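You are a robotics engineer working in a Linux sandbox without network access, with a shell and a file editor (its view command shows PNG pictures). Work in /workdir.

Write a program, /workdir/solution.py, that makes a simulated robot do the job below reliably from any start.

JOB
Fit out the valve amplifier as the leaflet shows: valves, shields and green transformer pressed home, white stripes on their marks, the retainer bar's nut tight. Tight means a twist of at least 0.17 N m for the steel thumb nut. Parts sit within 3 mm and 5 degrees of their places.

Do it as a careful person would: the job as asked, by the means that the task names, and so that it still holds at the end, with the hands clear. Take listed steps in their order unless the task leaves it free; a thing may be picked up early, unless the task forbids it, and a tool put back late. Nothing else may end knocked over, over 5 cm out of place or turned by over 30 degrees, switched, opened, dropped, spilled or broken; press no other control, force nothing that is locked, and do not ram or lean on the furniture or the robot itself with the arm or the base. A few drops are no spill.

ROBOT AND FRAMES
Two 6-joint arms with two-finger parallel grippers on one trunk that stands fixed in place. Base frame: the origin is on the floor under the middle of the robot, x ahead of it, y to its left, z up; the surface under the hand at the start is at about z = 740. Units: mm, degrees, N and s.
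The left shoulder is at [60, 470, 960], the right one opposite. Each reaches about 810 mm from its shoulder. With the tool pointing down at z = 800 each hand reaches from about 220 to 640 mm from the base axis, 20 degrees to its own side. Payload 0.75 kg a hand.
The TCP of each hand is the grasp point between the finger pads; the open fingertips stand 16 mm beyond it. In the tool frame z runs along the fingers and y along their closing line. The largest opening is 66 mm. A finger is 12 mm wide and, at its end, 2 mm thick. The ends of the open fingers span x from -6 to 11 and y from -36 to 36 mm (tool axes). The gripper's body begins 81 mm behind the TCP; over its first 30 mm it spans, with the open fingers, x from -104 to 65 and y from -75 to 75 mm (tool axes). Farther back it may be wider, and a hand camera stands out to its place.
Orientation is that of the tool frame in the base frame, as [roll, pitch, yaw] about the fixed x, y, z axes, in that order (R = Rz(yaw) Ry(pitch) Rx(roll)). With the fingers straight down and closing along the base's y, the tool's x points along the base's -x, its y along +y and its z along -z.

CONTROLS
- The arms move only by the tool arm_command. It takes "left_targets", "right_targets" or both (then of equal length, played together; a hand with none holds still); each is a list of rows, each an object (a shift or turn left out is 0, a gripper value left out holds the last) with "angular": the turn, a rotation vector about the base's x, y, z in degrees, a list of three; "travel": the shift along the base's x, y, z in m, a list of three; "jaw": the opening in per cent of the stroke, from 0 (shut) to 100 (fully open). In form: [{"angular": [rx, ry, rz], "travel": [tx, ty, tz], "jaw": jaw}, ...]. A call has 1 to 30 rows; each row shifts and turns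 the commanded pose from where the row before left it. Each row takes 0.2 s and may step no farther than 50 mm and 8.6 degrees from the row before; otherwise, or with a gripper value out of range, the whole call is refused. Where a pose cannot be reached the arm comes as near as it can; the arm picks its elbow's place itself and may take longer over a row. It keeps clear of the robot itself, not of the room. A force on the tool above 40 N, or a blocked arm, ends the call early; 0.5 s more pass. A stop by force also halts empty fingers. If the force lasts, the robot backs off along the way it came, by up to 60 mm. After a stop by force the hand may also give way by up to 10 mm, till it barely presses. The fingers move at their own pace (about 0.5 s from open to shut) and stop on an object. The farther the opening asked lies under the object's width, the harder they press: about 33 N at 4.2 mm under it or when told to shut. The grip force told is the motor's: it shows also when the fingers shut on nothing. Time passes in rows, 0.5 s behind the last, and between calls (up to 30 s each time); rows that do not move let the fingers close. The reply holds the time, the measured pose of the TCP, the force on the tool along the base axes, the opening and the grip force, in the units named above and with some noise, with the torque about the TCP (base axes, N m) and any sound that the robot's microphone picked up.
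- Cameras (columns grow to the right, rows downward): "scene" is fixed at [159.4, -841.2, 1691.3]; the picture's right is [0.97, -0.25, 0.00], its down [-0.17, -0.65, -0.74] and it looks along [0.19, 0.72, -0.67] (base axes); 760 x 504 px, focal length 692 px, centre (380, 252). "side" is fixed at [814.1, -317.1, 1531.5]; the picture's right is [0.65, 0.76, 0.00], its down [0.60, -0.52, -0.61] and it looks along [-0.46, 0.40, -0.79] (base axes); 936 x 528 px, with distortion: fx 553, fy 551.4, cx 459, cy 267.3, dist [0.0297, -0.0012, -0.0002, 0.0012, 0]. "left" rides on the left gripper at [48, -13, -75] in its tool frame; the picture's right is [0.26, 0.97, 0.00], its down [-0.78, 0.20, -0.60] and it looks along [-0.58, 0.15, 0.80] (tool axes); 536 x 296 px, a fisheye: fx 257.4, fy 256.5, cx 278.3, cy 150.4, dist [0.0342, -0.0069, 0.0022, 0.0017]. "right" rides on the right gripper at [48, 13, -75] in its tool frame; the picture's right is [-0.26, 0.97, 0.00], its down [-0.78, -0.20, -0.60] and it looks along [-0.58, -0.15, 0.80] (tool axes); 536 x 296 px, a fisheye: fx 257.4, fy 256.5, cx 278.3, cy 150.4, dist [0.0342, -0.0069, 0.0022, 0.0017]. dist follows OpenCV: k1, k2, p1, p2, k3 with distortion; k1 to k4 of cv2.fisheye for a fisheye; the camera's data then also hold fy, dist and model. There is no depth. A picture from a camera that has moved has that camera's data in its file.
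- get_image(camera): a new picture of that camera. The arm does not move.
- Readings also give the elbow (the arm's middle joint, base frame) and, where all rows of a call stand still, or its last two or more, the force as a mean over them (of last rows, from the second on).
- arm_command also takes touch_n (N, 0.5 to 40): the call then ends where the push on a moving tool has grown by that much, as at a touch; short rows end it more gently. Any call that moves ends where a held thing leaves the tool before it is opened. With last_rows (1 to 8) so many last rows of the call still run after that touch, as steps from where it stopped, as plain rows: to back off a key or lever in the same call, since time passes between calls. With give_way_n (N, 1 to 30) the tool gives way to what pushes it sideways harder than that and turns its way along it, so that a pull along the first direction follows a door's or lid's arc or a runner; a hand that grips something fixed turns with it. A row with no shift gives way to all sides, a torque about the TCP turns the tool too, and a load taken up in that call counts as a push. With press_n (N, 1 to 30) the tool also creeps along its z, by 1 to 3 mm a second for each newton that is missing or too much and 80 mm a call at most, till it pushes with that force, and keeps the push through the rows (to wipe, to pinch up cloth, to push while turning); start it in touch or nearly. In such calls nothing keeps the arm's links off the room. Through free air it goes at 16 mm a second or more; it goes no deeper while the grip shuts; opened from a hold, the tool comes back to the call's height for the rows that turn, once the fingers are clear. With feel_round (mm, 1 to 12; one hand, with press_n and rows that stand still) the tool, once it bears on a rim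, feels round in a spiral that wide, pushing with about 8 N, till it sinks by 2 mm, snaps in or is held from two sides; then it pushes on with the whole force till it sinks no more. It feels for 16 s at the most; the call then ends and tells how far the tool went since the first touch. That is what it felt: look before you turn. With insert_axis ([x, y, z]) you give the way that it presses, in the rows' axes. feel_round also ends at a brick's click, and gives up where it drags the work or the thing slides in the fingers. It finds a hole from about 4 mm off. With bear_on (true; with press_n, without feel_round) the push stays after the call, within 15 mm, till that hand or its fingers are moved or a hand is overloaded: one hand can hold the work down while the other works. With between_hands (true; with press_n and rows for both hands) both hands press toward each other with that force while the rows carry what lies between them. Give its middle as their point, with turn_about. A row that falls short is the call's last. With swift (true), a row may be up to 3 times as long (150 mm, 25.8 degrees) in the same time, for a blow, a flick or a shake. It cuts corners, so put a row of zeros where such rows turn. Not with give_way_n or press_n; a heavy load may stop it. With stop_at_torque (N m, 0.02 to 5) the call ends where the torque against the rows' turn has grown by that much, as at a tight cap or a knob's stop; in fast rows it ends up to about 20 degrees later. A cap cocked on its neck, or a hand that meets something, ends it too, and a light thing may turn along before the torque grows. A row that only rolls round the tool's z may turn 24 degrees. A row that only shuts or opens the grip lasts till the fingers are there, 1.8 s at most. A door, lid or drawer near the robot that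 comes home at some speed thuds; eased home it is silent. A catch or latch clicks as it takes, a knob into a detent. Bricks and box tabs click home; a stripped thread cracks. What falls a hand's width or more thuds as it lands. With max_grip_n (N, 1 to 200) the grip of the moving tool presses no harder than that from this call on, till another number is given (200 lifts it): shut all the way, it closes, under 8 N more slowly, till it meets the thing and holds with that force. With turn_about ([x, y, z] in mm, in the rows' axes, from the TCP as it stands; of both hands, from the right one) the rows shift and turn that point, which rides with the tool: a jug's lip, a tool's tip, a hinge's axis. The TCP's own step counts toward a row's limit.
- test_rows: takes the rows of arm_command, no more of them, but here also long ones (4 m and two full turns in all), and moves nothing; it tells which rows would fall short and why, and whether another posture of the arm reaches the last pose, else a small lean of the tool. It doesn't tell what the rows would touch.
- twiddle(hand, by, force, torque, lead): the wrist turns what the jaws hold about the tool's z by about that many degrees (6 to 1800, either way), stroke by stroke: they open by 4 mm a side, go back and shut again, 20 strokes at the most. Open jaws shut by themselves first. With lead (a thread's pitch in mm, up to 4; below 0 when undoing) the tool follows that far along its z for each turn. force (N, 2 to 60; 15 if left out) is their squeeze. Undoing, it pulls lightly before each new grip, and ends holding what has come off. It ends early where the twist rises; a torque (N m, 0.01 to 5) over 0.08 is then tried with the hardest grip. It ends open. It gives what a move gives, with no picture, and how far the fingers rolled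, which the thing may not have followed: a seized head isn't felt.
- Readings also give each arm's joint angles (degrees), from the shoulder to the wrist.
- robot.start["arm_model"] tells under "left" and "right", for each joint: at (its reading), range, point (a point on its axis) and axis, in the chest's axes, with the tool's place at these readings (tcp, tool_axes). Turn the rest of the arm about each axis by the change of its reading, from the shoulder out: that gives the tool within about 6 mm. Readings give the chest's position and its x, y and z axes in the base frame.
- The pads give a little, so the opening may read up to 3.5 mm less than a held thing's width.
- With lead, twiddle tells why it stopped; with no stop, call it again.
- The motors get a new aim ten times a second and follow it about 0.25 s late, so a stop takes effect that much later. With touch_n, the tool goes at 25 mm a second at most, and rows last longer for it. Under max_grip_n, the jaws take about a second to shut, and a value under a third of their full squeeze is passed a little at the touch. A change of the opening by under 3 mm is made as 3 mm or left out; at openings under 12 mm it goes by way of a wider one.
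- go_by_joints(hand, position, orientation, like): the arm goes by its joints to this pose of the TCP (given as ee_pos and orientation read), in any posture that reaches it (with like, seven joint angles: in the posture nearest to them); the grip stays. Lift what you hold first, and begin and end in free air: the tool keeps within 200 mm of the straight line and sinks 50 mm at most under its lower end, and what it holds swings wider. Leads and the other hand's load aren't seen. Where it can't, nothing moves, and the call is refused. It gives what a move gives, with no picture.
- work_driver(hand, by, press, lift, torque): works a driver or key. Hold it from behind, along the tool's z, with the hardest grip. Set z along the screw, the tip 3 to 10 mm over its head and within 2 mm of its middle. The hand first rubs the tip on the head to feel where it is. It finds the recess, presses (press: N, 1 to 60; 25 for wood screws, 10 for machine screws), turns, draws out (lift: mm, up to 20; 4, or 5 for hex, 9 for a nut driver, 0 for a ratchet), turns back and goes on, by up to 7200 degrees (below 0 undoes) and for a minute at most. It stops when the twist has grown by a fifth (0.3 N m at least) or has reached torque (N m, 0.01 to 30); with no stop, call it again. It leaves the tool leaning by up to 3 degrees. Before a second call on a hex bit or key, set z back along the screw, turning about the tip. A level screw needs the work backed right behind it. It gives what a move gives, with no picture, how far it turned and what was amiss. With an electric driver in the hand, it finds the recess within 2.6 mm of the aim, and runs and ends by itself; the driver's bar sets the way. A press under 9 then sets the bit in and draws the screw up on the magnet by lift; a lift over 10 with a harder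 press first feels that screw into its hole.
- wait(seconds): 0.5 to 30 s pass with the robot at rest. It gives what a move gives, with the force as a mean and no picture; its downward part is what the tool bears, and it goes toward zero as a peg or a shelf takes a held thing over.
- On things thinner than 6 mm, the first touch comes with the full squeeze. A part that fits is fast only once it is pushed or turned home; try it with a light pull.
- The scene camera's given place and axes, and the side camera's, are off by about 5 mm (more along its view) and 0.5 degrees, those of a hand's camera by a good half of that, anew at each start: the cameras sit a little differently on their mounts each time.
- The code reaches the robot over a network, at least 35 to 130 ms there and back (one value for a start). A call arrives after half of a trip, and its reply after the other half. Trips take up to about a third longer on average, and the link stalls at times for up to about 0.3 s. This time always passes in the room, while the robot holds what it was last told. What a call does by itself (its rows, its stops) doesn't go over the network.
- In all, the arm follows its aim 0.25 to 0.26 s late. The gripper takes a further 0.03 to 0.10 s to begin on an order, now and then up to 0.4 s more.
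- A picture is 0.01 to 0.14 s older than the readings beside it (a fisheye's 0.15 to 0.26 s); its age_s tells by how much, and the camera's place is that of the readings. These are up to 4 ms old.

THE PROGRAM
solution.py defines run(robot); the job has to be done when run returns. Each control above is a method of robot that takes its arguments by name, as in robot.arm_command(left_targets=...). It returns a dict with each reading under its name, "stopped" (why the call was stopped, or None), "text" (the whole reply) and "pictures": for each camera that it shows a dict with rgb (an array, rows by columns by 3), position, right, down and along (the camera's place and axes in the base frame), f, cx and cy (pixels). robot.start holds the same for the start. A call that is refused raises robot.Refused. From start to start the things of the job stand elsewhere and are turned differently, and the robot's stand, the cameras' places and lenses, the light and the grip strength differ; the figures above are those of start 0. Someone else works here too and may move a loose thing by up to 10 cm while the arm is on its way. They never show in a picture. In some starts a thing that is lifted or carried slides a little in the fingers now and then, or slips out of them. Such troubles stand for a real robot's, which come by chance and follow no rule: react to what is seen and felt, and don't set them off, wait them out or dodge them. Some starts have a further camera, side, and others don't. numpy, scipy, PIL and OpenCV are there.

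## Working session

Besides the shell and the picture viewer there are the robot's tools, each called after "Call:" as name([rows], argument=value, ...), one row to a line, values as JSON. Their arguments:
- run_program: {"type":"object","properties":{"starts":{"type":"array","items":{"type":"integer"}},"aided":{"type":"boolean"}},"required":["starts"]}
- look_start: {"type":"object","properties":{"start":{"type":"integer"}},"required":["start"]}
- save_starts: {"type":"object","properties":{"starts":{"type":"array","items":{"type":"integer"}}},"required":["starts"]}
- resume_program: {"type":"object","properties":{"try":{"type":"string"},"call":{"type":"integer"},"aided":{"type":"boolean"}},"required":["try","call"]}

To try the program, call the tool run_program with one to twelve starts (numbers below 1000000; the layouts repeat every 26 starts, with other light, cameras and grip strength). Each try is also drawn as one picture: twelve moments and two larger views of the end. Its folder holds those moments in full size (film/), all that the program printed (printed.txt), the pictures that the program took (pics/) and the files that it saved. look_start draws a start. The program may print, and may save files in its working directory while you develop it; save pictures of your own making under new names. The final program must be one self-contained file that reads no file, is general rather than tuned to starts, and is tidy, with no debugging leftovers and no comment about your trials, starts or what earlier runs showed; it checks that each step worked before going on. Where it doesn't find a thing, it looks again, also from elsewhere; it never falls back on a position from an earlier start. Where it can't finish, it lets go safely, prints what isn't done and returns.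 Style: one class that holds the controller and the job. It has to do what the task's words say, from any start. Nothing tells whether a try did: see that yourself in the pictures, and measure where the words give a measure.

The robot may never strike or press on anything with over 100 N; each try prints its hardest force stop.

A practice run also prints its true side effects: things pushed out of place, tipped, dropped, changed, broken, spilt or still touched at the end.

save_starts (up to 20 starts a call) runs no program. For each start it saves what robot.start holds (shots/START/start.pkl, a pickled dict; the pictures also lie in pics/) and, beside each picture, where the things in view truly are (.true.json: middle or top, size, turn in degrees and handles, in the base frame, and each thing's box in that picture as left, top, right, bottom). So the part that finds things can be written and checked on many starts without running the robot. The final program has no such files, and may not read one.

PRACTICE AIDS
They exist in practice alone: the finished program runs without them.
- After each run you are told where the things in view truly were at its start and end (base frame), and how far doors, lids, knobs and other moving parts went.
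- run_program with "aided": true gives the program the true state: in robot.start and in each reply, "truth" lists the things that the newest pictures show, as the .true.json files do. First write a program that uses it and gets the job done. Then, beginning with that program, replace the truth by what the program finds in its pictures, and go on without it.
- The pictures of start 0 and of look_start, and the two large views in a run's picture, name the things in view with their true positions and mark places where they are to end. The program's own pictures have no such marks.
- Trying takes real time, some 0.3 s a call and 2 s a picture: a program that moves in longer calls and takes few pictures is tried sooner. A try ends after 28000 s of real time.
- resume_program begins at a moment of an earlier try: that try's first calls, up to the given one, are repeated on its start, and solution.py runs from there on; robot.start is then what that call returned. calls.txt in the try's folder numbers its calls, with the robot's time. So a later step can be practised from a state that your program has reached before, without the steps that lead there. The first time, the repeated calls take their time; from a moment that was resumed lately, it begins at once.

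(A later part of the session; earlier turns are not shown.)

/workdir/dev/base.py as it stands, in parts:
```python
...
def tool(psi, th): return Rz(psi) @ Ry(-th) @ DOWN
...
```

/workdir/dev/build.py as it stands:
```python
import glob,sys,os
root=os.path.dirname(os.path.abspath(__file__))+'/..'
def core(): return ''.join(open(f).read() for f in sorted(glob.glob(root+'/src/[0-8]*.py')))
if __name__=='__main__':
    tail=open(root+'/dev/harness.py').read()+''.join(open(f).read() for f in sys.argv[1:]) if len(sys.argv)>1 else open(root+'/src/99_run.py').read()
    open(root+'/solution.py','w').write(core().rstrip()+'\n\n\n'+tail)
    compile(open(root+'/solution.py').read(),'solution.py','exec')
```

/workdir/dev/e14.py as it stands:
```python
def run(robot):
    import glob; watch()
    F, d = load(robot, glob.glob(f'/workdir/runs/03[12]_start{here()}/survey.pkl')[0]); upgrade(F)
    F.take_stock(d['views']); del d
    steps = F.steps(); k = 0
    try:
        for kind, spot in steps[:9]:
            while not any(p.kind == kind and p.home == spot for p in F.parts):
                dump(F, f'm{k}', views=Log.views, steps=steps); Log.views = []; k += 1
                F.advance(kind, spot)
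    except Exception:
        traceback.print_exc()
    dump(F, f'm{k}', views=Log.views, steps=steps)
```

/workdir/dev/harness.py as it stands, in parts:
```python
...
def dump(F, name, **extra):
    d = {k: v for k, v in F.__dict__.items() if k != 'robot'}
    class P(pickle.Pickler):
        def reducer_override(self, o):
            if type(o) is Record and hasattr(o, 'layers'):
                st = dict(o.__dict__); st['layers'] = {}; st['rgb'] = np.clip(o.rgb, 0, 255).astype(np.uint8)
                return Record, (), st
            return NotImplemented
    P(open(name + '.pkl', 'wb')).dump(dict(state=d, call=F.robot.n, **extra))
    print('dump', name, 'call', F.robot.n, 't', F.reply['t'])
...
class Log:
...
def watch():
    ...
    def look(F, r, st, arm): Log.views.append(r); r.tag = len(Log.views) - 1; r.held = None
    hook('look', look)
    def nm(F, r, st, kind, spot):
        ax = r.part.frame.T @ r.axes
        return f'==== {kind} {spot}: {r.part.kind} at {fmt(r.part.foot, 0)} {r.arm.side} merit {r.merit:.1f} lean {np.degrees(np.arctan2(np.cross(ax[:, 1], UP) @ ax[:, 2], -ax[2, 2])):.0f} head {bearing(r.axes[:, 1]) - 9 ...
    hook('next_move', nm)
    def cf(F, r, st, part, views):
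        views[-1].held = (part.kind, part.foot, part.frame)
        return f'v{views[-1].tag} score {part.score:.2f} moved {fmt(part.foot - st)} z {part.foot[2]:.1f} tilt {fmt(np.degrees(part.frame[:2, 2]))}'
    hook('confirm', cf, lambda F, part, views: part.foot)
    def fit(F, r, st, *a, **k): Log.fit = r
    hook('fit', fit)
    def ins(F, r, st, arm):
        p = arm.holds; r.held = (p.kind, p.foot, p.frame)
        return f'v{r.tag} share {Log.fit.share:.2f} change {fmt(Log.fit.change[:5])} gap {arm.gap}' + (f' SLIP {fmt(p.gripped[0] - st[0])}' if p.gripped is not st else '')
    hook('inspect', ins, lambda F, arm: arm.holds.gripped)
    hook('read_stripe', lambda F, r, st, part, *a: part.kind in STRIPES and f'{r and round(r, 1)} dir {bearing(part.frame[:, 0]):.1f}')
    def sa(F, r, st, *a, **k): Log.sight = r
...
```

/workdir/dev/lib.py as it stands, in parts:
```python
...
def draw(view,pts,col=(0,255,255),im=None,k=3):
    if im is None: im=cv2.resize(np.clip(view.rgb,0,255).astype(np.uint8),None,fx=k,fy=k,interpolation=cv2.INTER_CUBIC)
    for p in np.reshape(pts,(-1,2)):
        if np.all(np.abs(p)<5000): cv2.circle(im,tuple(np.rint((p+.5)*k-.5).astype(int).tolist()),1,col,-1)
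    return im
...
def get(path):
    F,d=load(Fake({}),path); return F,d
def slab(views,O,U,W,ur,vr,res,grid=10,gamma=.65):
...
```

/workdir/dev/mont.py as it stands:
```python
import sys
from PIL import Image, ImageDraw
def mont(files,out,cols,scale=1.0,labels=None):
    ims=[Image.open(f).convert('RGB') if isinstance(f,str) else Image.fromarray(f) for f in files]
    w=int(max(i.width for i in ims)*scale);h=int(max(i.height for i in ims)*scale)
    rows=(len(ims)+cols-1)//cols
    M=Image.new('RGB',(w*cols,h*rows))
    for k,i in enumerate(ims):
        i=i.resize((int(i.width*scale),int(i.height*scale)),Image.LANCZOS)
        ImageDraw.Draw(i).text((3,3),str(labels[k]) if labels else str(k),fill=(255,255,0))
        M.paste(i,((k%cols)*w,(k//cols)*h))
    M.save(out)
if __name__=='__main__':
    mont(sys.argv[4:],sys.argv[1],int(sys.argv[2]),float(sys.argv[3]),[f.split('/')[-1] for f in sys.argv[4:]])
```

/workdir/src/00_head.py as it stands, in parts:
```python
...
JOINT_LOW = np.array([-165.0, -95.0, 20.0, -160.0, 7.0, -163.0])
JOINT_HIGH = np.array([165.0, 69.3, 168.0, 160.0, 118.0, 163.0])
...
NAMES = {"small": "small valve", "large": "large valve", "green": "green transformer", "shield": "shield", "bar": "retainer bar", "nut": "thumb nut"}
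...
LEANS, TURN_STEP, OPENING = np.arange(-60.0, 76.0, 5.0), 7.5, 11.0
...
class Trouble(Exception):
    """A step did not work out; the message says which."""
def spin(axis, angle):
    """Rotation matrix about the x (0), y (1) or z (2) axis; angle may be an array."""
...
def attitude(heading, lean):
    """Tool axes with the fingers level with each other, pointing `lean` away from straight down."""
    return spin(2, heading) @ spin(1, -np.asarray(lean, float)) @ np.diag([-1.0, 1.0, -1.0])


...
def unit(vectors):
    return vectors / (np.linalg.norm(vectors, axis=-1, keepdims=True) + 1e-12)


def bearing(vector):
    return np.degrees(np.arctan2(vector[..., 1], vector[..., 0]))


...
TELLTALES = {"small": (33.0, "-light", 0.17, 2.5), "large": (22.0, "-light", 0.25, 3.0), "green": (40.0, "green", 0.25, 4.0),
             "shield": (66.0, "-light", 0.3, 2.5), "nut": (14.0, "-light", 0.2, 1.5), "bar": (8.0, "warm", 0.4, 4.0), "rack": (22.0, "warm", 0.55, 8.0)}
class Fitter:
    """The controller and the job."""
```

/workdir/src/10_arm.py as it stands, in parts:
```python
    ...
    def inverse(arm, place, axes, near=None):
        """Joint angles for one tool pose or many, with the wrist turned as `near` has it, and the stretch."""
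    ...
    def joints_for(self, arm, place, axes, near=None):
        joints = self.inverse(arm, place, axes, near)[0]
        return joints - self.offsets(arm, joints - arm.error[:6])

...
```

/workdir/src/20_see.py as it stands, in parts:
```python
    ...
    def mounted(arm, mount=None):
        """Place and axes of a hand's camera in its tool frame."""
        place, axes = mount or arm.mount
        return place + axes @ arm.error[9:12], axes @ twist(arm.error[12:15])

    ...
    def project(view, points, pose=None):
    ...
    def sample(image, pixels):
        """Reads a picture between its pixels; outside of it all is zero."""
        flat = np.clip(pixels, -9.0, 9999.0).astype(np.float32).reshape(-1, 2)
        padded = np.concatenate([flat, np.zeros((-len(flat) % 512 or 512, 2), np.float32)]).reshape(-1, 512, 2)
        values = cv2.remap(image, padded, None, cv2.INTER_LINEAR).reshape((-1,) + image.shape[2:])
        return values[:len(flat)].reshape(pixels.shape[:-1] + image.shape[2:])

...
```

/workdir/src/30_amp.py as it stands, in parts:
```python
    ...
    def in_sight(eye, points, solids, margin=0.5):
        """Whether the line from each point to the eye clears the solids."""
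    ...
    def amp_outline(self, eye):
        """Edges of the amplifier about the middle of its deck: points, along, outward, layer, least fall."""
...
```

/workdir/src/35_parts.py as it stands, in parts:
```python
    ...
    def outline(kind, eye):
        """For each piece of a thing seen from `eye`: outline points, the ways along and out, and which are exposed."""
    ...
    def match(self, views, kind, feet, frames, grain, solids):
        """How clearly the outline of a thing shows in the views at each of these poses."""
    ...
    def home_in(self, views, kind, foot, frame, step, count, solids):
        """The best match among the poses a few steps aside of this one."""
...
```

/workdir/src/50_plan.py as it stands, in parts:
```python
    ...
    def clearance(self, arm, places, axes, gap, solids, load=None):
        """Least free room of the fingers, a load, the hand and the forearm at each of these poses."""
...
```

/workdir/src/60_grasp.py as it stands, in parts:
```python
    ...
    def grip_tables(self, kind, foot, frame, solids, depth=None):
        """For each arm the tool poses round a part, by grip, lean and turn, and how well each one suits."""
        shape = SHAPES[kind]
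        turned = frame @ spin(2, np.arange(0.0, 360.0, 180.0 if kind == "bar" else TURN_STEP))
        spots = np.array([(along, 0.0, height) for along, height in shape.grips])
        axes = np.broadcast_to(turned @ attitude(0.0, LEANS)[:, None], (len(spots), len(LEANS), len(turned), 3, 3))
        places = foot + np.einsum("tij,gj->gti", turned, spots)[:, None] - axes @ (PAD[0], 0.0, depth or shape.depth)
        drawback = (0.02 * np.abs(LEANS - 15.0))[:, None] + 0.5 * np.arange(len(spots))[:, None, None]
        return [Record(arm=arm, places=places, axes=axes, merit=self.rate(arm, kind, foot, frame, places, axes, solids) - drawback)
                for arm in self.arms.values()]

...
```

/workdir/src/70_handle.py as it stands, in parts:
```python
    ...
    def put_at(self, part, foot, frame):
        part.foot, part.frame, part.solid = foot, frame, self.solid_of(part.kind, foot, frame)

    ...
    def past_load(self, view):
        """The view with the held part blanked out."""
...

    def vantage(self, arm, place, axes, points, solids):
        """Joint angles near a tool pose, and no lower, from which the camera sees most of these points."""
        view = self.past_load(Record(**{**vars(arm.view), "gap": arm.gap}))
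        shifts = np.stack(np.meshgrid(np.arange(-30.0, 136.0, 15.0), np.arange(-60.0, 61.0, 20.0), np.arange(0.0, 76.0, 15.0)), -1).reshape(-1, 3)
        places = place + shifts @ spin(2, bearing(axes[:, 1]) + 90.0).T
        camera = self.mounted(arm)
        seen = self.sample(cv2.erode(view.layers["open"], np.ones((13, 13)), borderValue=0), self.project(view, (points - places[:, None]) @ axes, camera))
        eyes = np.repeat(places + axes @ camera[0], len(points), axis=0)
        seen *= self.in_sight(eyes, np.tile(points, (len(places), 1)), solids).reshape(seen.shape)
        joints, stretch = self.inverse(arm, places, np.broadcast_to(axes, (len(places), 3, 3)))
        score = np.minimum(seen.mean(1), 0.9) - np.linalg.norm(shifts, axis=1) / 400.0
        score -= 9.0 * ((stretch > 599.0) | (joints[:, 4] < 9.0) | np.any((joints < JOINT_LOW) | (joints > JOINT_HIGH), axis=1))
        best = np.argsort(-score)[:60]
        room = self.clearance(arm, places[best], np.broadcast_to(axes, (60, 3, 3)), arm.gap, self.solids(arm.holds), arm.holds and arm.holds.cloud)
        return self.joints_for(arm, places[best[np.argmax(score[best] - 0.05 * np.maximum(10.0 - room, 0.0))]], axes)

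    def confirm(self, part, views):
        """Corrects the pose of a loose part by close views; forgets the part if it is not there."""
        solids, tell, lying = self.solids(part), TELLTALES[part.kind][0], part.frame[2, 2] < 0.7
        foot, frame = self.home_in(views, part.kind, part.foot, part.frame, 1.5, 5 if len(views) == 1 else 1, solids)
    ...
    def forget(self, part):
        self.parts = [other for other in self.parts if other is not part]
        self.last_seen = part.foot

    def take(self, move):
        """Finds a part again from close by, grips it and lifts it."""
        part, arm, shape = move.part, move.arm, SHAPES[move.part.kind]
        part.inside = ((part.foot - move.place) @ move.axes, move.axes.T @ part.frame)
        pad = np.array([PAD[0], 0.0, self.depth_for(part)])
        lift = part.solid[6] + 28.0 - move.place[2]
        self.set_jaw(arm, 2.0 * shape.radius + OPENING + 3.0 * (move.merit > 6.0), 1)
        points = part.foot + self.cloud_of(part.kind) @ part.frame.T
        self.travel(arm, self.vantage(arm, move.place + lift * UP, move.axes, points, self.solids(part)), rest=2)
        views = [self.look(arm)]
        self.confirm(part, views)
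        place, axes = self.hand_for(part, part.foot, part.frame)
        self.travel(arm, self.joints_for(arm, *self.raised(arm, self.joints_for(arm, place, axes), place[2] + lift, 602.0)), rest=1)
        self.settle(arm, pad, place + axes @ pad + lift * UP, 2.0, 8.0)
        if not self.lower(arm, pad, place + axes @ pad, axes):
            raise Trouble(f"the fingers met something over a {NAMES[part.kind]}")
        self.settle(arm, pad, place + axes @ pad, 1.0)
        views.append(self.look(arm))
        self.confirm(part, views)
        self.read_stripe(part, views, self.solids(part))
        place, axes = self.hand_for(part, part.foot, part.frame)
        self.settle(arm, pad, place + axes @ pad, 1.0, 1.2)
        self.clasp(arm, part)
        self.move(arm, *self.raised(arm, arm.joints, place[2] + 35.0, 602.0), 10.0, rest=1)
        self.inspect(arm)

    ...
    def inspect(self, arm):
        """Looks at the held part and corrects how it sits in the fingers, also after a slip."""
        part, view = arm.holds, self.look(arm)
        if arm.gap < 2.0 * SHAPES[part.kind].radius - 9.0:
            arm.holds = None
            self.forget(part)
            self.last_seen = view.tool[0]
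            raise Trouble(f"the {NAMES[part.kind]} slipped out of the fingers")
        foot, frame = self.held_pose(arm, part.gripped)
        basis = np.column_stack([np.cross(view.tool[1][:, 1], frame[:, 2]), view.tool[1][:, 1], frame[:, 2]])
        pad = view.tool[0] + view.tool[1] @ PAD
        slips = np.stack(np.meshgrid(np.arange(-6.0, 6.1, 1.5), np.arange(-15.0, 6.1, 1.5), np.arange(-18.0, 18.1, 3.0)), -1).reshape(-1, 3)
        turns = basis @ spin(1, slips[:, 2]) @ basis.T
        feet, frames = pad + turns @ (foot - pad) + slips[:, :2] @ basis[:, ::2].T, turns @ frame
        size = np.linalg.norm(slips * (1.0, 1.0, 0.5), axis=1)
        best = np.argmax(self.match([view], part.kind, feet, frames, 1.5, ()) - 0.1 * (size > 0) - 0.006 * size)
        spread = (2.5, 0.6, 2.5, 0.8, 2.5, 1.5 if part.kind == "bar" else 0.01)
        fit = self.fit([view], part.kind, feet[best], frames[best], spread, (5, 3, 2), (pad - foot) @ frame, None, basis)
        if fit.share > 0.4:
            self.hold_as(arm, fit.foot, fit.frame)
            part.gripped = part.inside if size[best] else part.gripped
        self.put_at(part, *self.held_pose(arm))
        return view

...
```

Call:
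resume_program(try="031_start0", call=67)

```text
start 0: the program ran to its end; ended at 134 s after 9 calls; force stops 0; side effects: none; picture: runs/033_start0/film.png
truly, at the start (base frame, mm): valve amplifier middle [461.0, 57.0, 822.0], turned -93.0 degrees; retainer bar middle [317.0, -125.0, 756.0], turned -80.0 degrees; large valve middle [610.0, -66.0, 787.0], turned -35.0 degrees; large valve middle [622.0, -154.0, 787.0], turned 85.0 degrees; small valve middle [604.0, -13.0, 768.0], turned -164.0 degrees; small valve middle [271.0, -24.0, 768.0], turned -52.0 degrees; small valve middle [561.0, -206.0, 768.0], turned 65.0 degrees; green transformer middle [393.0, -161.0, 781.0], turned -65.0 degrees; valve shield middle [309.0, 85.0, 773.0], turned 87.0 degrees; valve shield middle [326.0, 140.0, 773.0], turned -177.0 degrees; valve shield middle [342.0, 202.0, 773.0], turned 31.0 degrees; steel thumb nut middle [263.0, 230.0, 747.0], turned -92.0 degrees; orange block middle [410.0, 263.0, 765.0], turned -94.0 degrees; short cream block middle [330.0, 263.0, 752.0], turned -90.0 degrees; wooden rest middle [317.0, -125.0, 746.0], turned 10.0 degrees; teal block middle [410.0, 337.0, 777.0], turned -98.0 degrees
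truly, at the end (base frame, mm): valve amplifier middle [461.0, 57.0, 822.0], turned -93.0 degrees; retainer bar middle [317.0, -125.0, 756.0], turned -80.0 degrees; large valve middle [610.0, -66.0, 787.0], turned -35.0 degrees; large valve middle [622.0, -154.0, 787.0], turned 85.0 degrees; small valve middle [604.0, -13.0, 768.0], turned -164.0 degrees; small valve middle [271.0, -24.0, 768.0], turned -52.0 degrees; small valve middle [561.0, -206.0, 768.0], turned 65.0 degrees; green transformer middle [393.0, -161.0, 781.0], turned -65.0 degrees; valve shield middle [309.0, 85.0, 773.0], turned 87.0 degrees; valve shield middle [326.0, 140.0, 773.0], turned -177.0 degrees; valve shield middle [342.0, 202.0, 773.0], turned 31.0 degrees; steel thumb nut middle [263.0, 230.0, 747.0], turned -92.0 degrees; valve rack middle [468.0, -131.0, 751.0], turned -90.0 degrees; mixer faceplate middle [465.0, -325.0, 751.0], turned -88.0 degrees; amplifier leaflet middle [767.0, 37.0, 873.0], turned -86.0 degrees; wooden rest middle [317.0, -125.0, 746.0], turned 10.0 degrees
  #67 read_stripe(0) -173.1 dir -157.9
  #67 read_stripe(0) None dir 2.1
  #67 read_stripe(0) -113.9 dir -124.6
dump m0 call 67 t 91.0
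  #67 next_move(0) ==== large (0.0, 41.0): large at [617.,-157.,739.] right merit 5.9 lean 65 head 77 h 74 aside None t 91
  #70 confirm(0) v0 score 0.64 moved [-8.2,-4.8,-1.2] z 738.2 tilt [-0.,-0.1]
  confirm raised: a large valve is not where it was
Traceback (most recent call last):
  File "solution.py", line 1815, in run
    F.advance(kind, spot)
    ~~~~~~~~~^^^^^^^^^^^^
  File "solution.py", line 1579, in advance
    self.take(move)
    ~~~~~~~~~^^^^^^
  File "solution.py", line 1319, in take
    self.confirm(part, views)
    ~~~~~~~~~~~~^^^^^^^^^^^^^
  File "solution.py", line 1762, in g
    try: r = f(self, *a, **k)
             ~^^^^^^^^^^^^^^^
  File "solution.py", line 1294, in confirm
    raise Trouble(f"a {NAMES[part.kind]} is not where it was")
<run_path>.Trouble: a large valve is not where it was
dump m1 call 76 t 134.2
```

```bash
cd /workdir/dev; cat > vw.py <<'E'
from lib import *
def pic(F,v,k=2,ov=True):
    im=cv2.resize((255*np.clip(v.rgb/240,0,1)**.75).astype(np.uint8),None,fx=k,fy=k,interpolation=cv2.INTER_CUBIC)
    if ov and getattr(v,'held',None):
        kind,foot,frame=v.held; E=Fitter.outline(kind,(v.place-foot)@frame); draw(v,np.vstack([Fitter.project(v,foot+p[x]@frame.T) for p,_,_,x in E]),(255,0,255),im,k)
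    if ov and getattr(v,'amp',None):
        E=F.amp_outline((v.place-v.amp[0])@v.amp[1]); draw(v,Fitter.project(v,v.amp[0]+np.vstack([e[0] for e in E])@v.amp[1].T),(0,255,255),im,k)
    return im
if __name__=='__main__':
    F,d=get(glob.glob('/workdir/runs/'+sys.argv[1]+'.pkl')[0]); V=d['views']; idx=[int(a) for a in sys.argv[3:]] or range(len(V))
    mont([pic(F,V[i]) for i in idx],'/tmp/m.png',int(sys.argv[2]),min(1,1.75/int(sys.argv[2])),list(idx))
E
python3 vw.py 033*/m1 2
```

```text
(no output)
```

View /tmp/m.png

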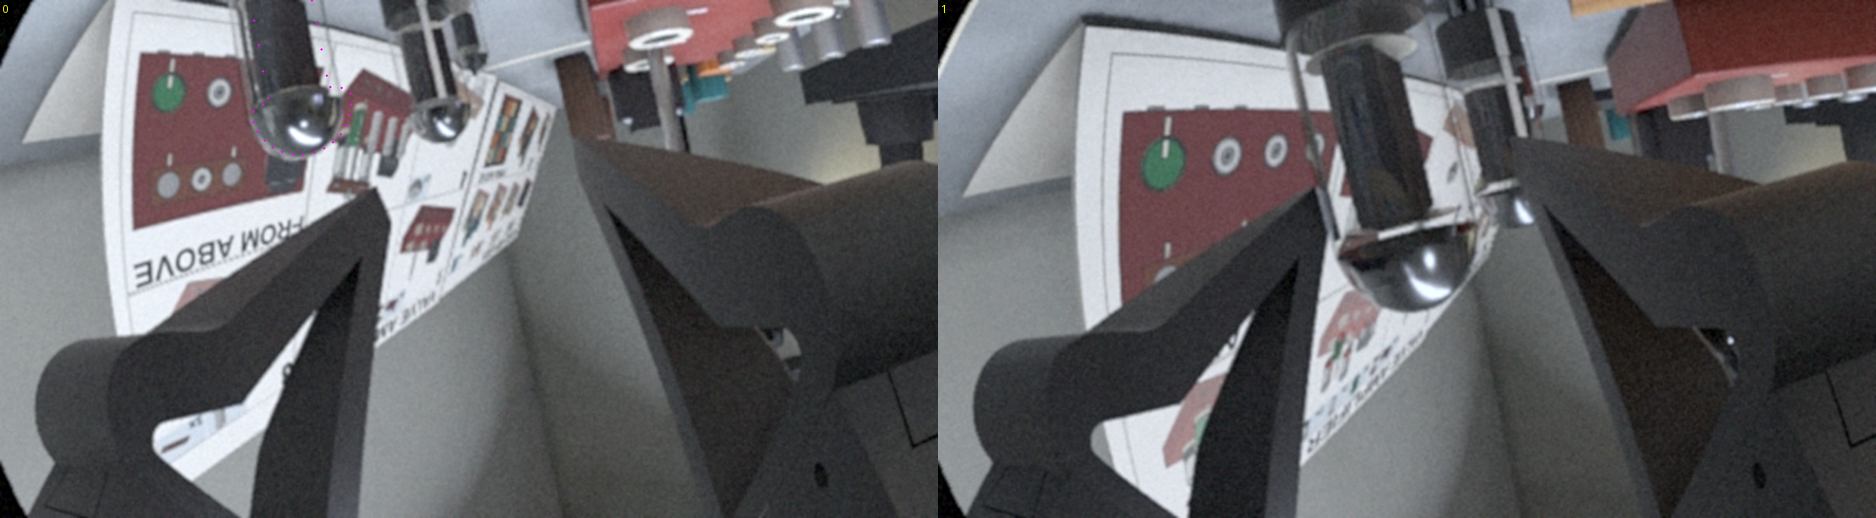

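```bash
cd /workdir; cat > dev/ed.py <<'E'
def sub(path, old, new):
    path='/workdir/'+path; s=open(path).read(); assert s.count(old)==1, (path, s.count(old), old); open(path,'w').write(s.replace(old,new,1))
def fn(path, name, new):
    """replace a whole method"""
    import re
    path='/workdir/'+path; s=open(path).read()
    m=re.search(r'^(    @staticmethod\n)?    def '+name+r'\(.*?(?=^    def |^    @static|^    # ---|\Z)', s, re.S|re.M); assert m, name
    tail='\n' if m.end()<len(s) and new.strip() else ''
    open(path,'w').write(s[:m.start()]+(new.strip('\n')+'\n' if new.strip() else '')+tail+s[m.end():])
E
cd dev; python3 - <<'E'
from ed import *
fn('src/70_handle.py','vantage','''
    def vantage(self, arm, place, axes, points, solids):
        """Joint angles near a tool pose, and no lower, from which the camera sees most of these points."""
        view = self.past_load(Record(**{**vars(arm.view), "gap": arm.gap}))
        ways = np.meshgrid(np.arange(-30.0, 151.0, 15.0), np.arange(-60.0, 61.0, 20.0), np.arange(0.0, 61.0, 20.0), np.arange(0.0, 37.0, 12.0))
        ways = np.stack(ways, -1).reshape(-1, 4)
        places, axes = place + ways[:, :3] @ spin(2, bearing(axes[:, 1]) + 90.0).T, axes @ spin(1, ways[:, 3])
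        camera = self.mounted(arm)
        seen = self.sample(cv2.erode(view.layers["open"], np.ones((13, 13)), borderValue=0), self.project(view, (points - places[:, None]) @ axes, camera))
        eyes = np.repeat(places + axes @ camera[0], len(points), axis=0)
        seen *= self.in_sight(eyes, np.tile(points, (len(places), 1)), solids).reshape(seen.shape)
        joints, stretch = self.inverse(arm, places, axes)
        score = np.minimum(seen.mean(1), 0.95) - np.linalg.norm(ways * (1, 1, 1, 2.5), axis=1) / 500.0
        score -= 9.0 * ((stretch > 599.0) | (joints[:, 4] < 9.0) | np.any((joints < JOINT_LOW) | (joints > JOINT_HIGH), axis=1))
        best = np.argsort(-score)[:150]
        room = self.clearance(arm, places[best], axes[best], arm.gap, self.solids(arm.holds), arm.holds and arm.holds.cloud)
        best = best[np.argmax(score[best] - 0.05 * np.maximum(10.0 - room, 0.0))]
        return self.joints_for(arm, places[best], axes[best])
''')
sub('src/60_grasp.py','''        drawback = (0.02 * np.abs(LEANS - 15.0))[:, None] + 0.5 * np.arange(len(spots))[:, None, None]
''','''        unseen = np.maximum((spots[:, 2:] - 5.0) * np.sin(np.radians(LEANS)) - 34.0, 0.0)
        drawback = (np.interp(LEANS, (-60.0, -5.0, 15.0, 40.0, 75.0), (4.0, 0.4, 0.0, 0.5, 2.6)) + 0.12 * unseen + 0.5 * np.arange(len(spots))[:, None])[..., None]
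''')
fn('src/70_handle.py','confirm','''
    def confirm(self, part, views, steps):
        """Corrects the pose of a loose part by close views; tells whether it shows there."""
        solids, tell, lying = self.solids(part), TELLTALES[part.kind][0], part.frame[2, 2] < 0.7
        foot, frame = self.home_in(views, part.kind, part.foot, part.frame, 1.5, steps, solids) if steps else (part.foot, part.frame)
        spread = (4, 4, 3, 2, 2, 6) if lying else (5, 5, 3, 0.7, 0.7, 5 if part.kind == "bar" else 0.01)
        fit = self.fit(views, part.kind, foot, frame, spread, (6, 3, 2), tell, solids)
        part.score = self.match(views, part.kind, fit.foot[None], fit.frame[None], 1.5, solids)[0] + fit.share / 2
        if part.score > 0.45:
            self.put_at(part, fit.foot, fit.frame)
        return part.score > 0.45
''')
sub('src/70_handle.py','''        views = [self.look(arm)]
        self.confirm(part, views)
''','''        views = [self.look(arm)]
        if not self.confirm(part, views, 5):
            self.forget(part)
            raise Trouble(f"a {NAMES[part.kind]} is not where it was")
''')
sub('src/70_handle.py','''        self.confirm(part, views)
''','''        self.confirm(part, views, 0)
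''')
sub('dev/harness.py','def cf(F, r, st, part, views):','def cf(F, r, st, part, views, steps):')
sub('dev/harness.py','lambda F, part, views: part.foot','lambda F, part, views, steps: part.foot')
E
python3 -c "
from lib import *
print(attitude(0,30)@spin(1,12)-attitude(0,18))"; cd ..; python3 dev/build.py dev/e14.py
```

```text
[[-0.  0.  0.]
 [ 0.  0.  0.]
 [ 0.  0. -0.]]
```

Call:
resume_program(try="031_start0", call=67)

```text
start 0: the program ran to its end; ended at 461 s after 223 calls; force stops 0; side effects: va small2 is still touched; picture: runs/034_start0/film.png
truly, at the start (base frame, mm): valve amplifier middle [461.0, 57.0, 822.0], turned -93.0 degrees; retainer bar middle [317.0, -125.0, 756.0], turned -80.0 degrees; large valve middle [610.0, -66.0, 787.0], turned -35.0 degrees; large valve middle [622.0, -154.0, 787.0], turned 85.0 degrees; small valve middle [604.0, -13.0, 768.0], turned -164.0 degrees; small valve middle [271.0, -24.0, 768.0], turned -52.0 degrees; small valve middle [561.0, -206.0, 768.0], turned 65.0 degrees; green transformer middle [393.0, -161.0, 781.0], turned -65.0 degrees; valve shield middle [309.0, 85.0, 773.0], turned 87.0 degrees; valve shield middle [326.0, 140.0, 773.0], turned -177.0 degrees; valve shield middle [342.0, 202.0, 773.0], turned 31.0 degrees; steel thumb nut middle [263.0, 230.0, 747.0], turned -92.0 degrees; orange block middle [410.0, 263.0, 765.0], turned -94.0 degrees; short cream block middle [330.0, 263.0, 752.0], turned -90.0 degrees; wooden rest middle [317.0, -125.0, 746.0], turned 10.0 degrees; teal block middle [410.0, 337.0, 777.0], turned -98.0 degrees
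truly, at the end (base frame, mm): valve amplifier middle [461.0, 57.0, 822.0], turned -93.0 degrees; retainer bar middle [317.0, -125.0, 756.0], turned -80.0 degrees; large valve middle [277.0, 167.0, 787.0], turned -59.0 degrees; large valve middle [501.0, 55.0, 840.0], turned -94.0 degrees; small valve middle [417.0, 33.0, 824.0], turned 151.0 degrees; small valve middle [271.0, -24.0, 768.0], turned -52.0 degrees; small valve middle [418.0, 77.0, 826.0], turned 38.0 degrees; green transformer middle [393.0, -161.0, 781.0], turned -65.0 degrees; valve shield middle [309.0, 85.0, 773.0], turned 87.0 degrees; valve shield middle [326.0, 140.0, 773.0], turned -177.0 degrees; valve shield middle [342.0, 202.0, 773.0], turned 31.0 degrees; steel thumb nut middle [263.0, 230.0, 747.0], turned -92.0 degrees; orange block middle [410.0, 263.0, 765.0], turned -94.0 degrees; orange block middle [490.0, 263.0, 765.0], turned -88.0 degrees; short cream block middle [330.0, 263.0, 752.0], turned -90.0 degrees; valve rack middle [468.0, -131.0, 751.0], turned -90.0 degrees
change [-0.1,-0.5,0.5,0.6,-0.4] gap 31.8
  #207 read_stripe(0) -5.6 dir 161.5
  #208 swivel(1) 14.0  turn -1.5 off [0.7,-0.8,0.9] Tz -0.11
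  #209 swivel(1) 1.5  turn 0.0 off [0.6,-0.4,0.9] Tz -0.09
  #210 inspect(1) v11 share 0.68 change [-0.8,-0.1,0.6,0.5,0.2] gap 31.5
  #210 read_stripe(0) -0.5 dir 176.5
  #211 touch_down(1) [0.1,-0.,3.]
   HEARD 214 ['heard: snap']
  #215 press(4) True [-0.9,1.2,-1.]
dump m3 call 218 t 348.9
  #218 next_move(0) ==== small (26.0, -41.0): small at [600.,-16.,741.] right merit 8.7 lean 45 head 58 h 43 aside None t 349
  #223 confirm(0) v0 score 1.22 moved [-0.5,1.1,-0.1] z 740.9 tilt [-0.1,0.]
  #230 confirm(0) v1 score 1.29 moved [-0.5,-0.3,0.4] z 741.2 tilt [0.,0.1]
  #233 inspect(1) v2 share 0.81 change [0.,0.,1.2,-0.,0.2] gap 19.5
  #235 inspect(1) v3 share 0.80 change [1.1,0.2,1.,0.1,-0.6] gap 19.5
  #235 sight_again(0) share 0.93 n 143 off [-1.8,0.4,-0.1] [0.2,-0.3,0.2]
  #237 inspect(1) v4 share 0.67 change [-0.1,0.1,0.5,0.1,0.2] gap 19.5
  #237 sight_again(0) share 0.83 n 248 off [-1.6,0.6,-0.] [0.4,-0.4,0.5]
  #244 touch_down(2) [0.,0.2,1.9]
   HEARD 248 ['heard: snap']
  #249 press(5) True [-0.2,0.4,-1.1]
dump m4 call 252 t 403.0
  #252 next_move(0) ==== small (-26.0, -41.0): small at [557.,-210.,739.] right merit 8.9 lean 30 head -268 h 43 aside None t 403
  #255 confirm(0) v0 score 0.86 moved [-1.1,0.6,0.6] z 739.7 tilt [-0.1,-0.]
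  #263 confirm(0) v1 score 1.05 moved [0.3,-0.4,0.3] z 740.0 tilt [-0.5,-0.]
  #270 inspect(1) v2 share 0.72 change [-0.7,-1.,0.9,0.,-0.2] gap 19.5
  #272 inspect(1) v3 share 0.82 change [-0.9,-0.6,-1.5,-0.2,-0.2] gap 19.5 SLIP [1.,-0.8,-4.1]
  #272 sight_again(0) share 0.95 n 59 off [0.4,0.5,-1.] [0.1,-0.1,0.2]
  #274 inspect(1) v4 share 0.73 change [0.,-0.1,-1.5,-0.1,-0.1] gap 19.5 SLIP [-14.2,-0.3,8.9]
  #274 sight_again(0) share 0.68 n 95 off [0.6,0.6,-0.3] [-0.,-0.9,0.4]
  #282 settle(7) MISS [-1.2,-0.8,-4.4]
  #283 touch_down(1) [-1.4,-1.,5.1]
  #290 seek(7) False [2.7,2.1,-1.9]
Traceback (most recent call last):
  File "solution.py", line 1819, in run
    F.advance(kind, spot)
    ~~~~~~~~~^^^^^^^^^^^^
  File "solution.py", line 1588, in advance
    {"shield": self.cover}.get(kind, self.plug_in)(move.arm, spot)
    ~~~~~~~~~~~~~~~~~~~~~~~~~~~~~~~~~~~~~~~~~~~~~~^^^^^^^^^^^^^^^^
  File "solution.py", line 1526, in plug_in
    raise Trouble(f"the {NAMES[part.kind]} did not go into its socket")
<run_path>.Trouble: the small valve did not go into its socket
dump m5 call 290 t 460.9
```

```bash
cd /workdir/dev; head -42 ../runs/034_start0/printed.txt | cut -c1-170; python3 vw.py 034*/m5 3
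```

```text
  #67 read_stripe(0) -173.1 dir -157.9
  #67 read_stripe(0) None dir 2.1
  #67 read_stripe(0) -113.9 dir -124.6
dump m0 call 67 t 91.0
  #67 next_move(0) ==== large (0.0, 41.0): large at [617.,-157.,739.] right merit 10.5 lean 25 head 40 h 59 aside [324.,16.,740.] t 91
  #70 confirm(0) v0 score 1.16 moved [-0.2,0.5,1.5] z 740.9 tilt [-0.4,-0.1]
  #78 confirm(0) v1 score 0.96 moved [0.3,0.5,-1.5] z 739.4 tilt [-0.2,0.]
  #78 read_stripe(0) None dir 2.1
  #82 inspect(1) v2 share 0.80 change [0.2,-0.4,-0.7,0.4,0.8] gap 31.5
  #84 inspect(1) v3 share 0.80 change [-1.3,-0.3,0.1,0.6,-0.6] gap 31.5
  #87 touch_down(2) [1.8,1.7,12.5]
dump m1 call 90 t 150.4
  #90 next_move(0) ==== large (0.0, 41.0): large at [605.,-69.,740.] right merit 9.2 lean 40 head 63 h 44 aside [274.,166.,740.] t 150
  #93 confirm(0) v0 score 1.13 moved [-0.1,1.6,-0.7] z 739.3 tilt [-0.,-0.2]
  #102 confirm(0) v1 score 0.95 moved [-0.6,-0.1,0.3] z 739.6 tilt [0.1,-0.3]
  #102 read_stripe(0) -0.4 dir -125.0
  #105 inspect(1) v2 share 0.89 change [-0.3,-0.7,0.7,-0.5,-1.1] gap 31.2
  #107 inspect(1) v3 share 0.70 change [1.7,-0.5,-0.,-0.3,3.7] gap 31.5 SLIP [-2.1,-0.7,1.4]
  #110 touch_down(2) [0.6,0.7,14.6]
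dump m2 call 113 t 190.6
  #113 next_move(0) ==== large (0.0, 41.0): large at [326.,18.,741.] left merit 10.5 lean 25 head -97 h 59 aside None t 191
  #118 confirm(0) v0 score 0.82 moved [2.2,0.8,-0.8] z 739.7 tilt [-0.1,0.]
  #125 confirm(0) v1 score 0.94 moved [-0.3,0.5,1.4] z 741.1 tilt [-0.1,0.5]
  #125 read_stripe(0) None dir 0.6
  #128 inspect(1) v2 share 0.72 change [0.7,-1.,-0.4,0.8,0.1] gap 31.5
  #130 inspect(1) v3 share 0.64 change [0.3,-0.5,-0.2,0.4,0.3] gap 31.5
  #130 sight_again(0) share 0.90 n 117 off [0.1,0.4,0.] [0.,-0.2,0.1]
  #132 inspect(1) v4 share 0.59 change [0.8,-0.8,-0.7,0.6,0.1] gap 31.5
  #132 sight_again(0) share 0.90 n 202 off [0.1,0.4,-0.1] [0.1,-0.2,0.1]
  #140 settle(7) MISS [0.7,-0.5,0.2]
  #142 touch_down(2) [3.1,-1.5,12.4]
  #143 seek(1) True [-0.3,0.5,-4.9]
  #145 touch_down(2) [0.4,-0.2,2.8]
  #146 inspect(1) v5 share 0.52 change [1.3,-0.4,-1.,0.4,-0.1] gap 31.5
  #146 read_stripe(0) None dir 26.6
  #147 swivel(1) 46.0  turn -104.1 off [1.8,-1.,0.4] Tz -0.10
  #150 swivel(1) -65.7 free turn -169.8 off [-0.,-2.8,-1.7] Tz -0.01
  #155 swivel(1) 53.7  turn -50.1 off [0.5,-0.3,0.4] Tz -0.02
  #156 inspect(1) v6 share 0.59 change [-1.,0.,0.3,0.2,0.7] gap 31.5
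  #156 read_stripe(0) None dir 126.9
  #159 swivel(1) -80.0 free turn -130.3 off [0.2,0.,0.7] Tz 0.14
  #165 swivel(1) 90.0  turn 39.8 off [-0.6,-0.9,0.3] Tz -0.10
```

View /tmp/m.png

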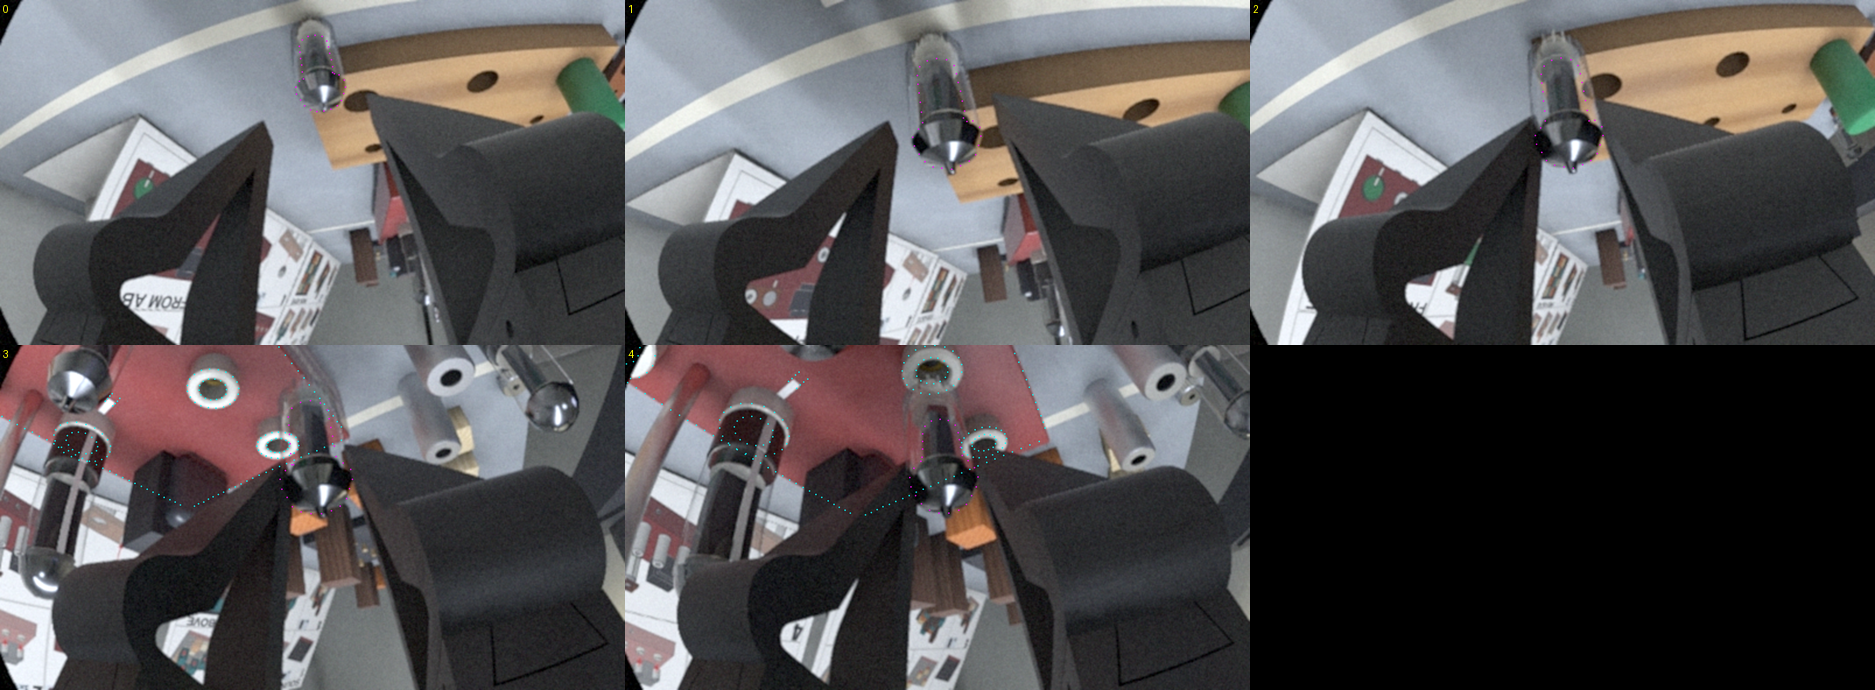

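```bash
cd /workdir/dev; cat > t11.py <<'E'
from lib import *
ims=[]
for run,i,j in (('034_start0/m5',1,1),('034_start0/m5',2,2),('034_start0/m5',3,2),('034_start0/m4',1,1),('034_start0/m4',2,2),('034_start0/m4',3,2)):
    F,d=get(f'../runs/{run}.pkl'); V=d['views']; v=V[i]; k,foot,frame=V[j].held
    if i!=j: r=V[j]; foot=v.tool[0]+v.tool[1]@(r.tool[1].T@(foot-r.tool[0])); frame=v.tool[1]@r.tool[1].T@frame
    U=unit(np.cross(foot-v.place,frame[:,2])); vv=Record(**{**v.__dict__,'rgb':v.rgb.astype(np.float32)})
    ims.append(slab([vv],foot,U,frame[:,2],(-16,16),(-12,72),.11,grid=5)); print(np.degrees(np.arcsin(unit(v.place-foot-frame[:,2]*25)@frame[:,2])))
mont(ims,'/tmp/m.png',6,1)
E
python3 t11.py
```

```text
40.53878466184789
40.72699351642052
40.50668244737776
27.0927806720359
27.657022263884894
27.252108421240294
```

View /tmp/m.png

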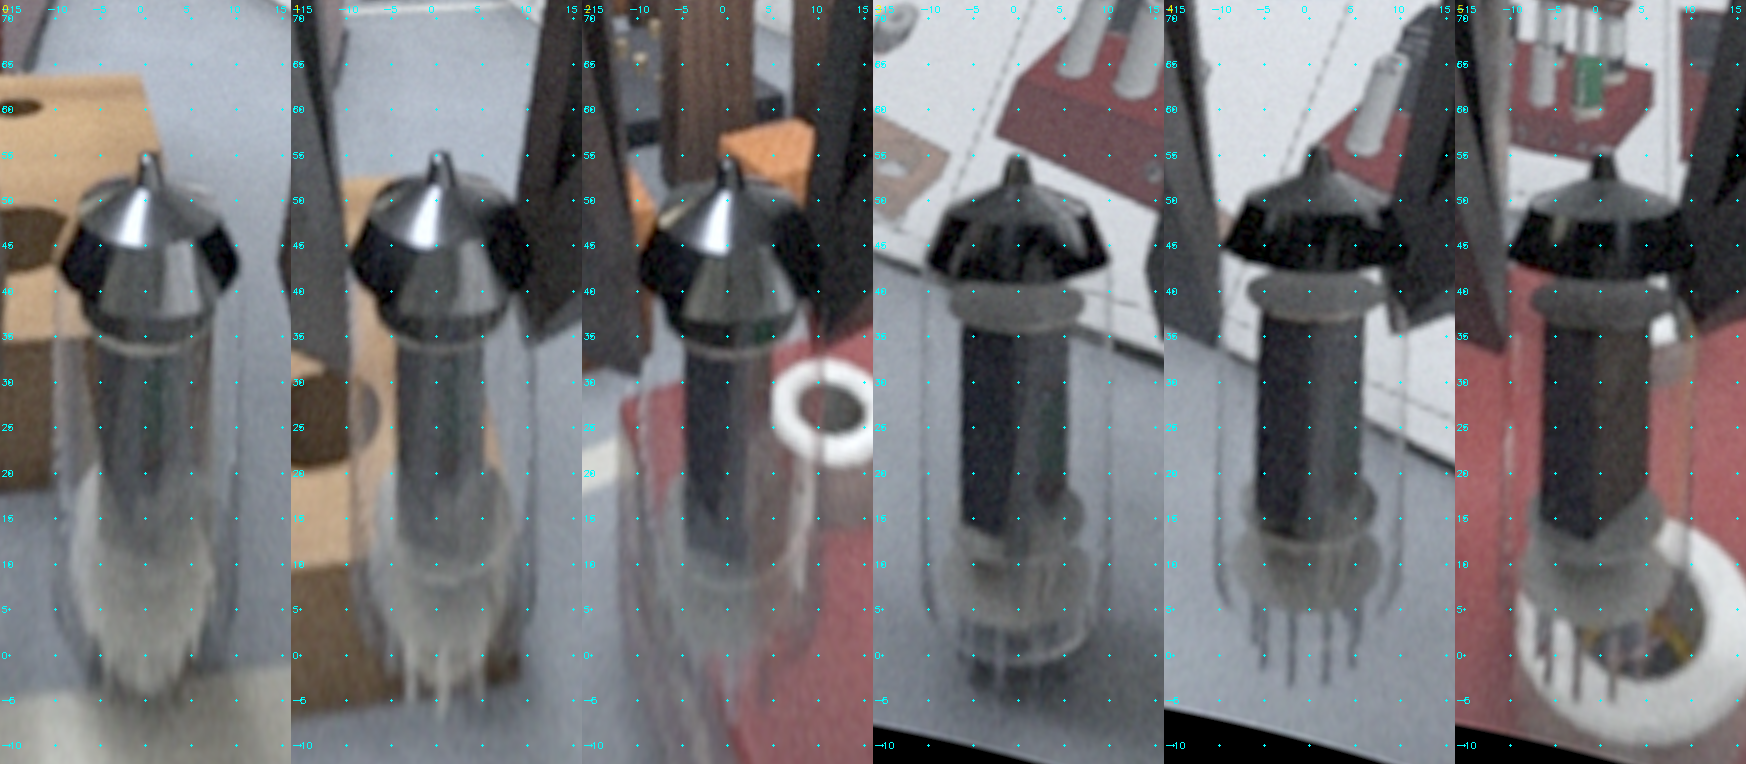

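```bash
cd /workdir/dev; sed -n 43,62p ../runs/034_start0/printed.txt | cut -c1-150; python3 vw.py 034*/m3 3 0 1 3 4 5 6 7 8 10; python3 - <<'E'
from ed import *
sub('src/70_handle.py','''        size = np.linalg.norm(slips * (1.0, 1.0, 0.5), axis=1)
        best = np.argmax(self.match([view], part.kind, feet, frames, 1.5, ()) - 0.1 * (size > 0) - 0.006 * size)
        spread = (2.5, 0.6, 2.5, 0.8, 2.5, 1.5 if part.kind == "bar" else 0.01)
''','''        size = np.linalg.norm(slips * (4.0, 1.0, 0.5 if part.kind == "bar" else 2.5), axis=1)
        best = np.argmax(self.match([view], part.kind, feet, frames, 1.5, ()) - 0.15 * (size > 0) - 0.008 * size)
        spread = (1.0, 1.0, 1.5, 1.5, 3.0, 1.5) if part.kind == "bar" else (0.3, 1.0, 1.5, 1.5, 0.3, 0.01)
''')
sub('dev/harness.py','''.dump(dict(state=d, call=F.robot.n, **extra))''','''.dump(dict(state=d, call=F.robot.n, log=F.robot.log, **extra)); F.robot.log = []''')
E
```

```text
  #168 swivel(1) -22.1 free turn 17.9 off [-1.5,-0.5,-0.1] Tz 0.01
  #171 swivel(1) 10.1  turn 50.0 off [0.3,0.5,0.7] Tz 0.02
  #172 inspect(1) v7 share 0.80 change [0.1,-0.2,0.1,0.,-1.3] gap 31.2
  #172 read_stripe(0) None dir -133.0
  #175 swivel(1) -76.0 free turn -25.9 off [0.3,-1.3,1.9] Tz 0.17
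  #178 swivel(1) 86.0  turn 136.2 off [0.5,0.3,0.5] Tz -0.08
  #181 swivel(1) -25.8 free turn 110.7 off [0.2,0.6,-1.] Tz -0.05
  #183 swivel(1) 13.8  turn 150.2 off [0.5,0.4,0.7] Tz 0.03
  #184 inspect(1) v8 share 0.63 change [-0.4,-0.,-0.2,-0.2,-0.3] gap 31.5
  #184 read_stripe(0) None dir -32.9
  #185 swivel(1) 14.0  turn 164.2 off [0.2,0.3,0.4] Tz -0.05
  #188 swivel(1) -88.0 free turn 76.1 off [-1.5,0.5,-0.8] Tz 0.14
  #191 swivel(1) 86.0  turn -110.0 off [0.4,1.2,0.8] Tz -0.08
  #192 inspect(1) v9 share 0.72 change [0.3,-0.2,-0.2,-0.4,0.2] gap 31.5
  #192 read_stripe(0) None dir 67.0
  #195 swivel(1) -88.0 free turn 162.0 off [0.2,1.7,-0.4] Tz 0.16
  #199 swivel(1) 86.0  turn -24.0 off [-0.4,-0.1,0.5] Tz -0.11
  #202 swivel(1) -26.0 free turn -50.1 off [-0.7,0.5,0.3] Tz 0.04
  #206 swivel(1) 14.0  turn -9.9 off [0.7,-0.5,0.5] Tz 0.05
  #207 inspect(1) v10 share 0.79 change [-0.1,-0.5,0.5,0.6,-0.4] gap 31.8
```

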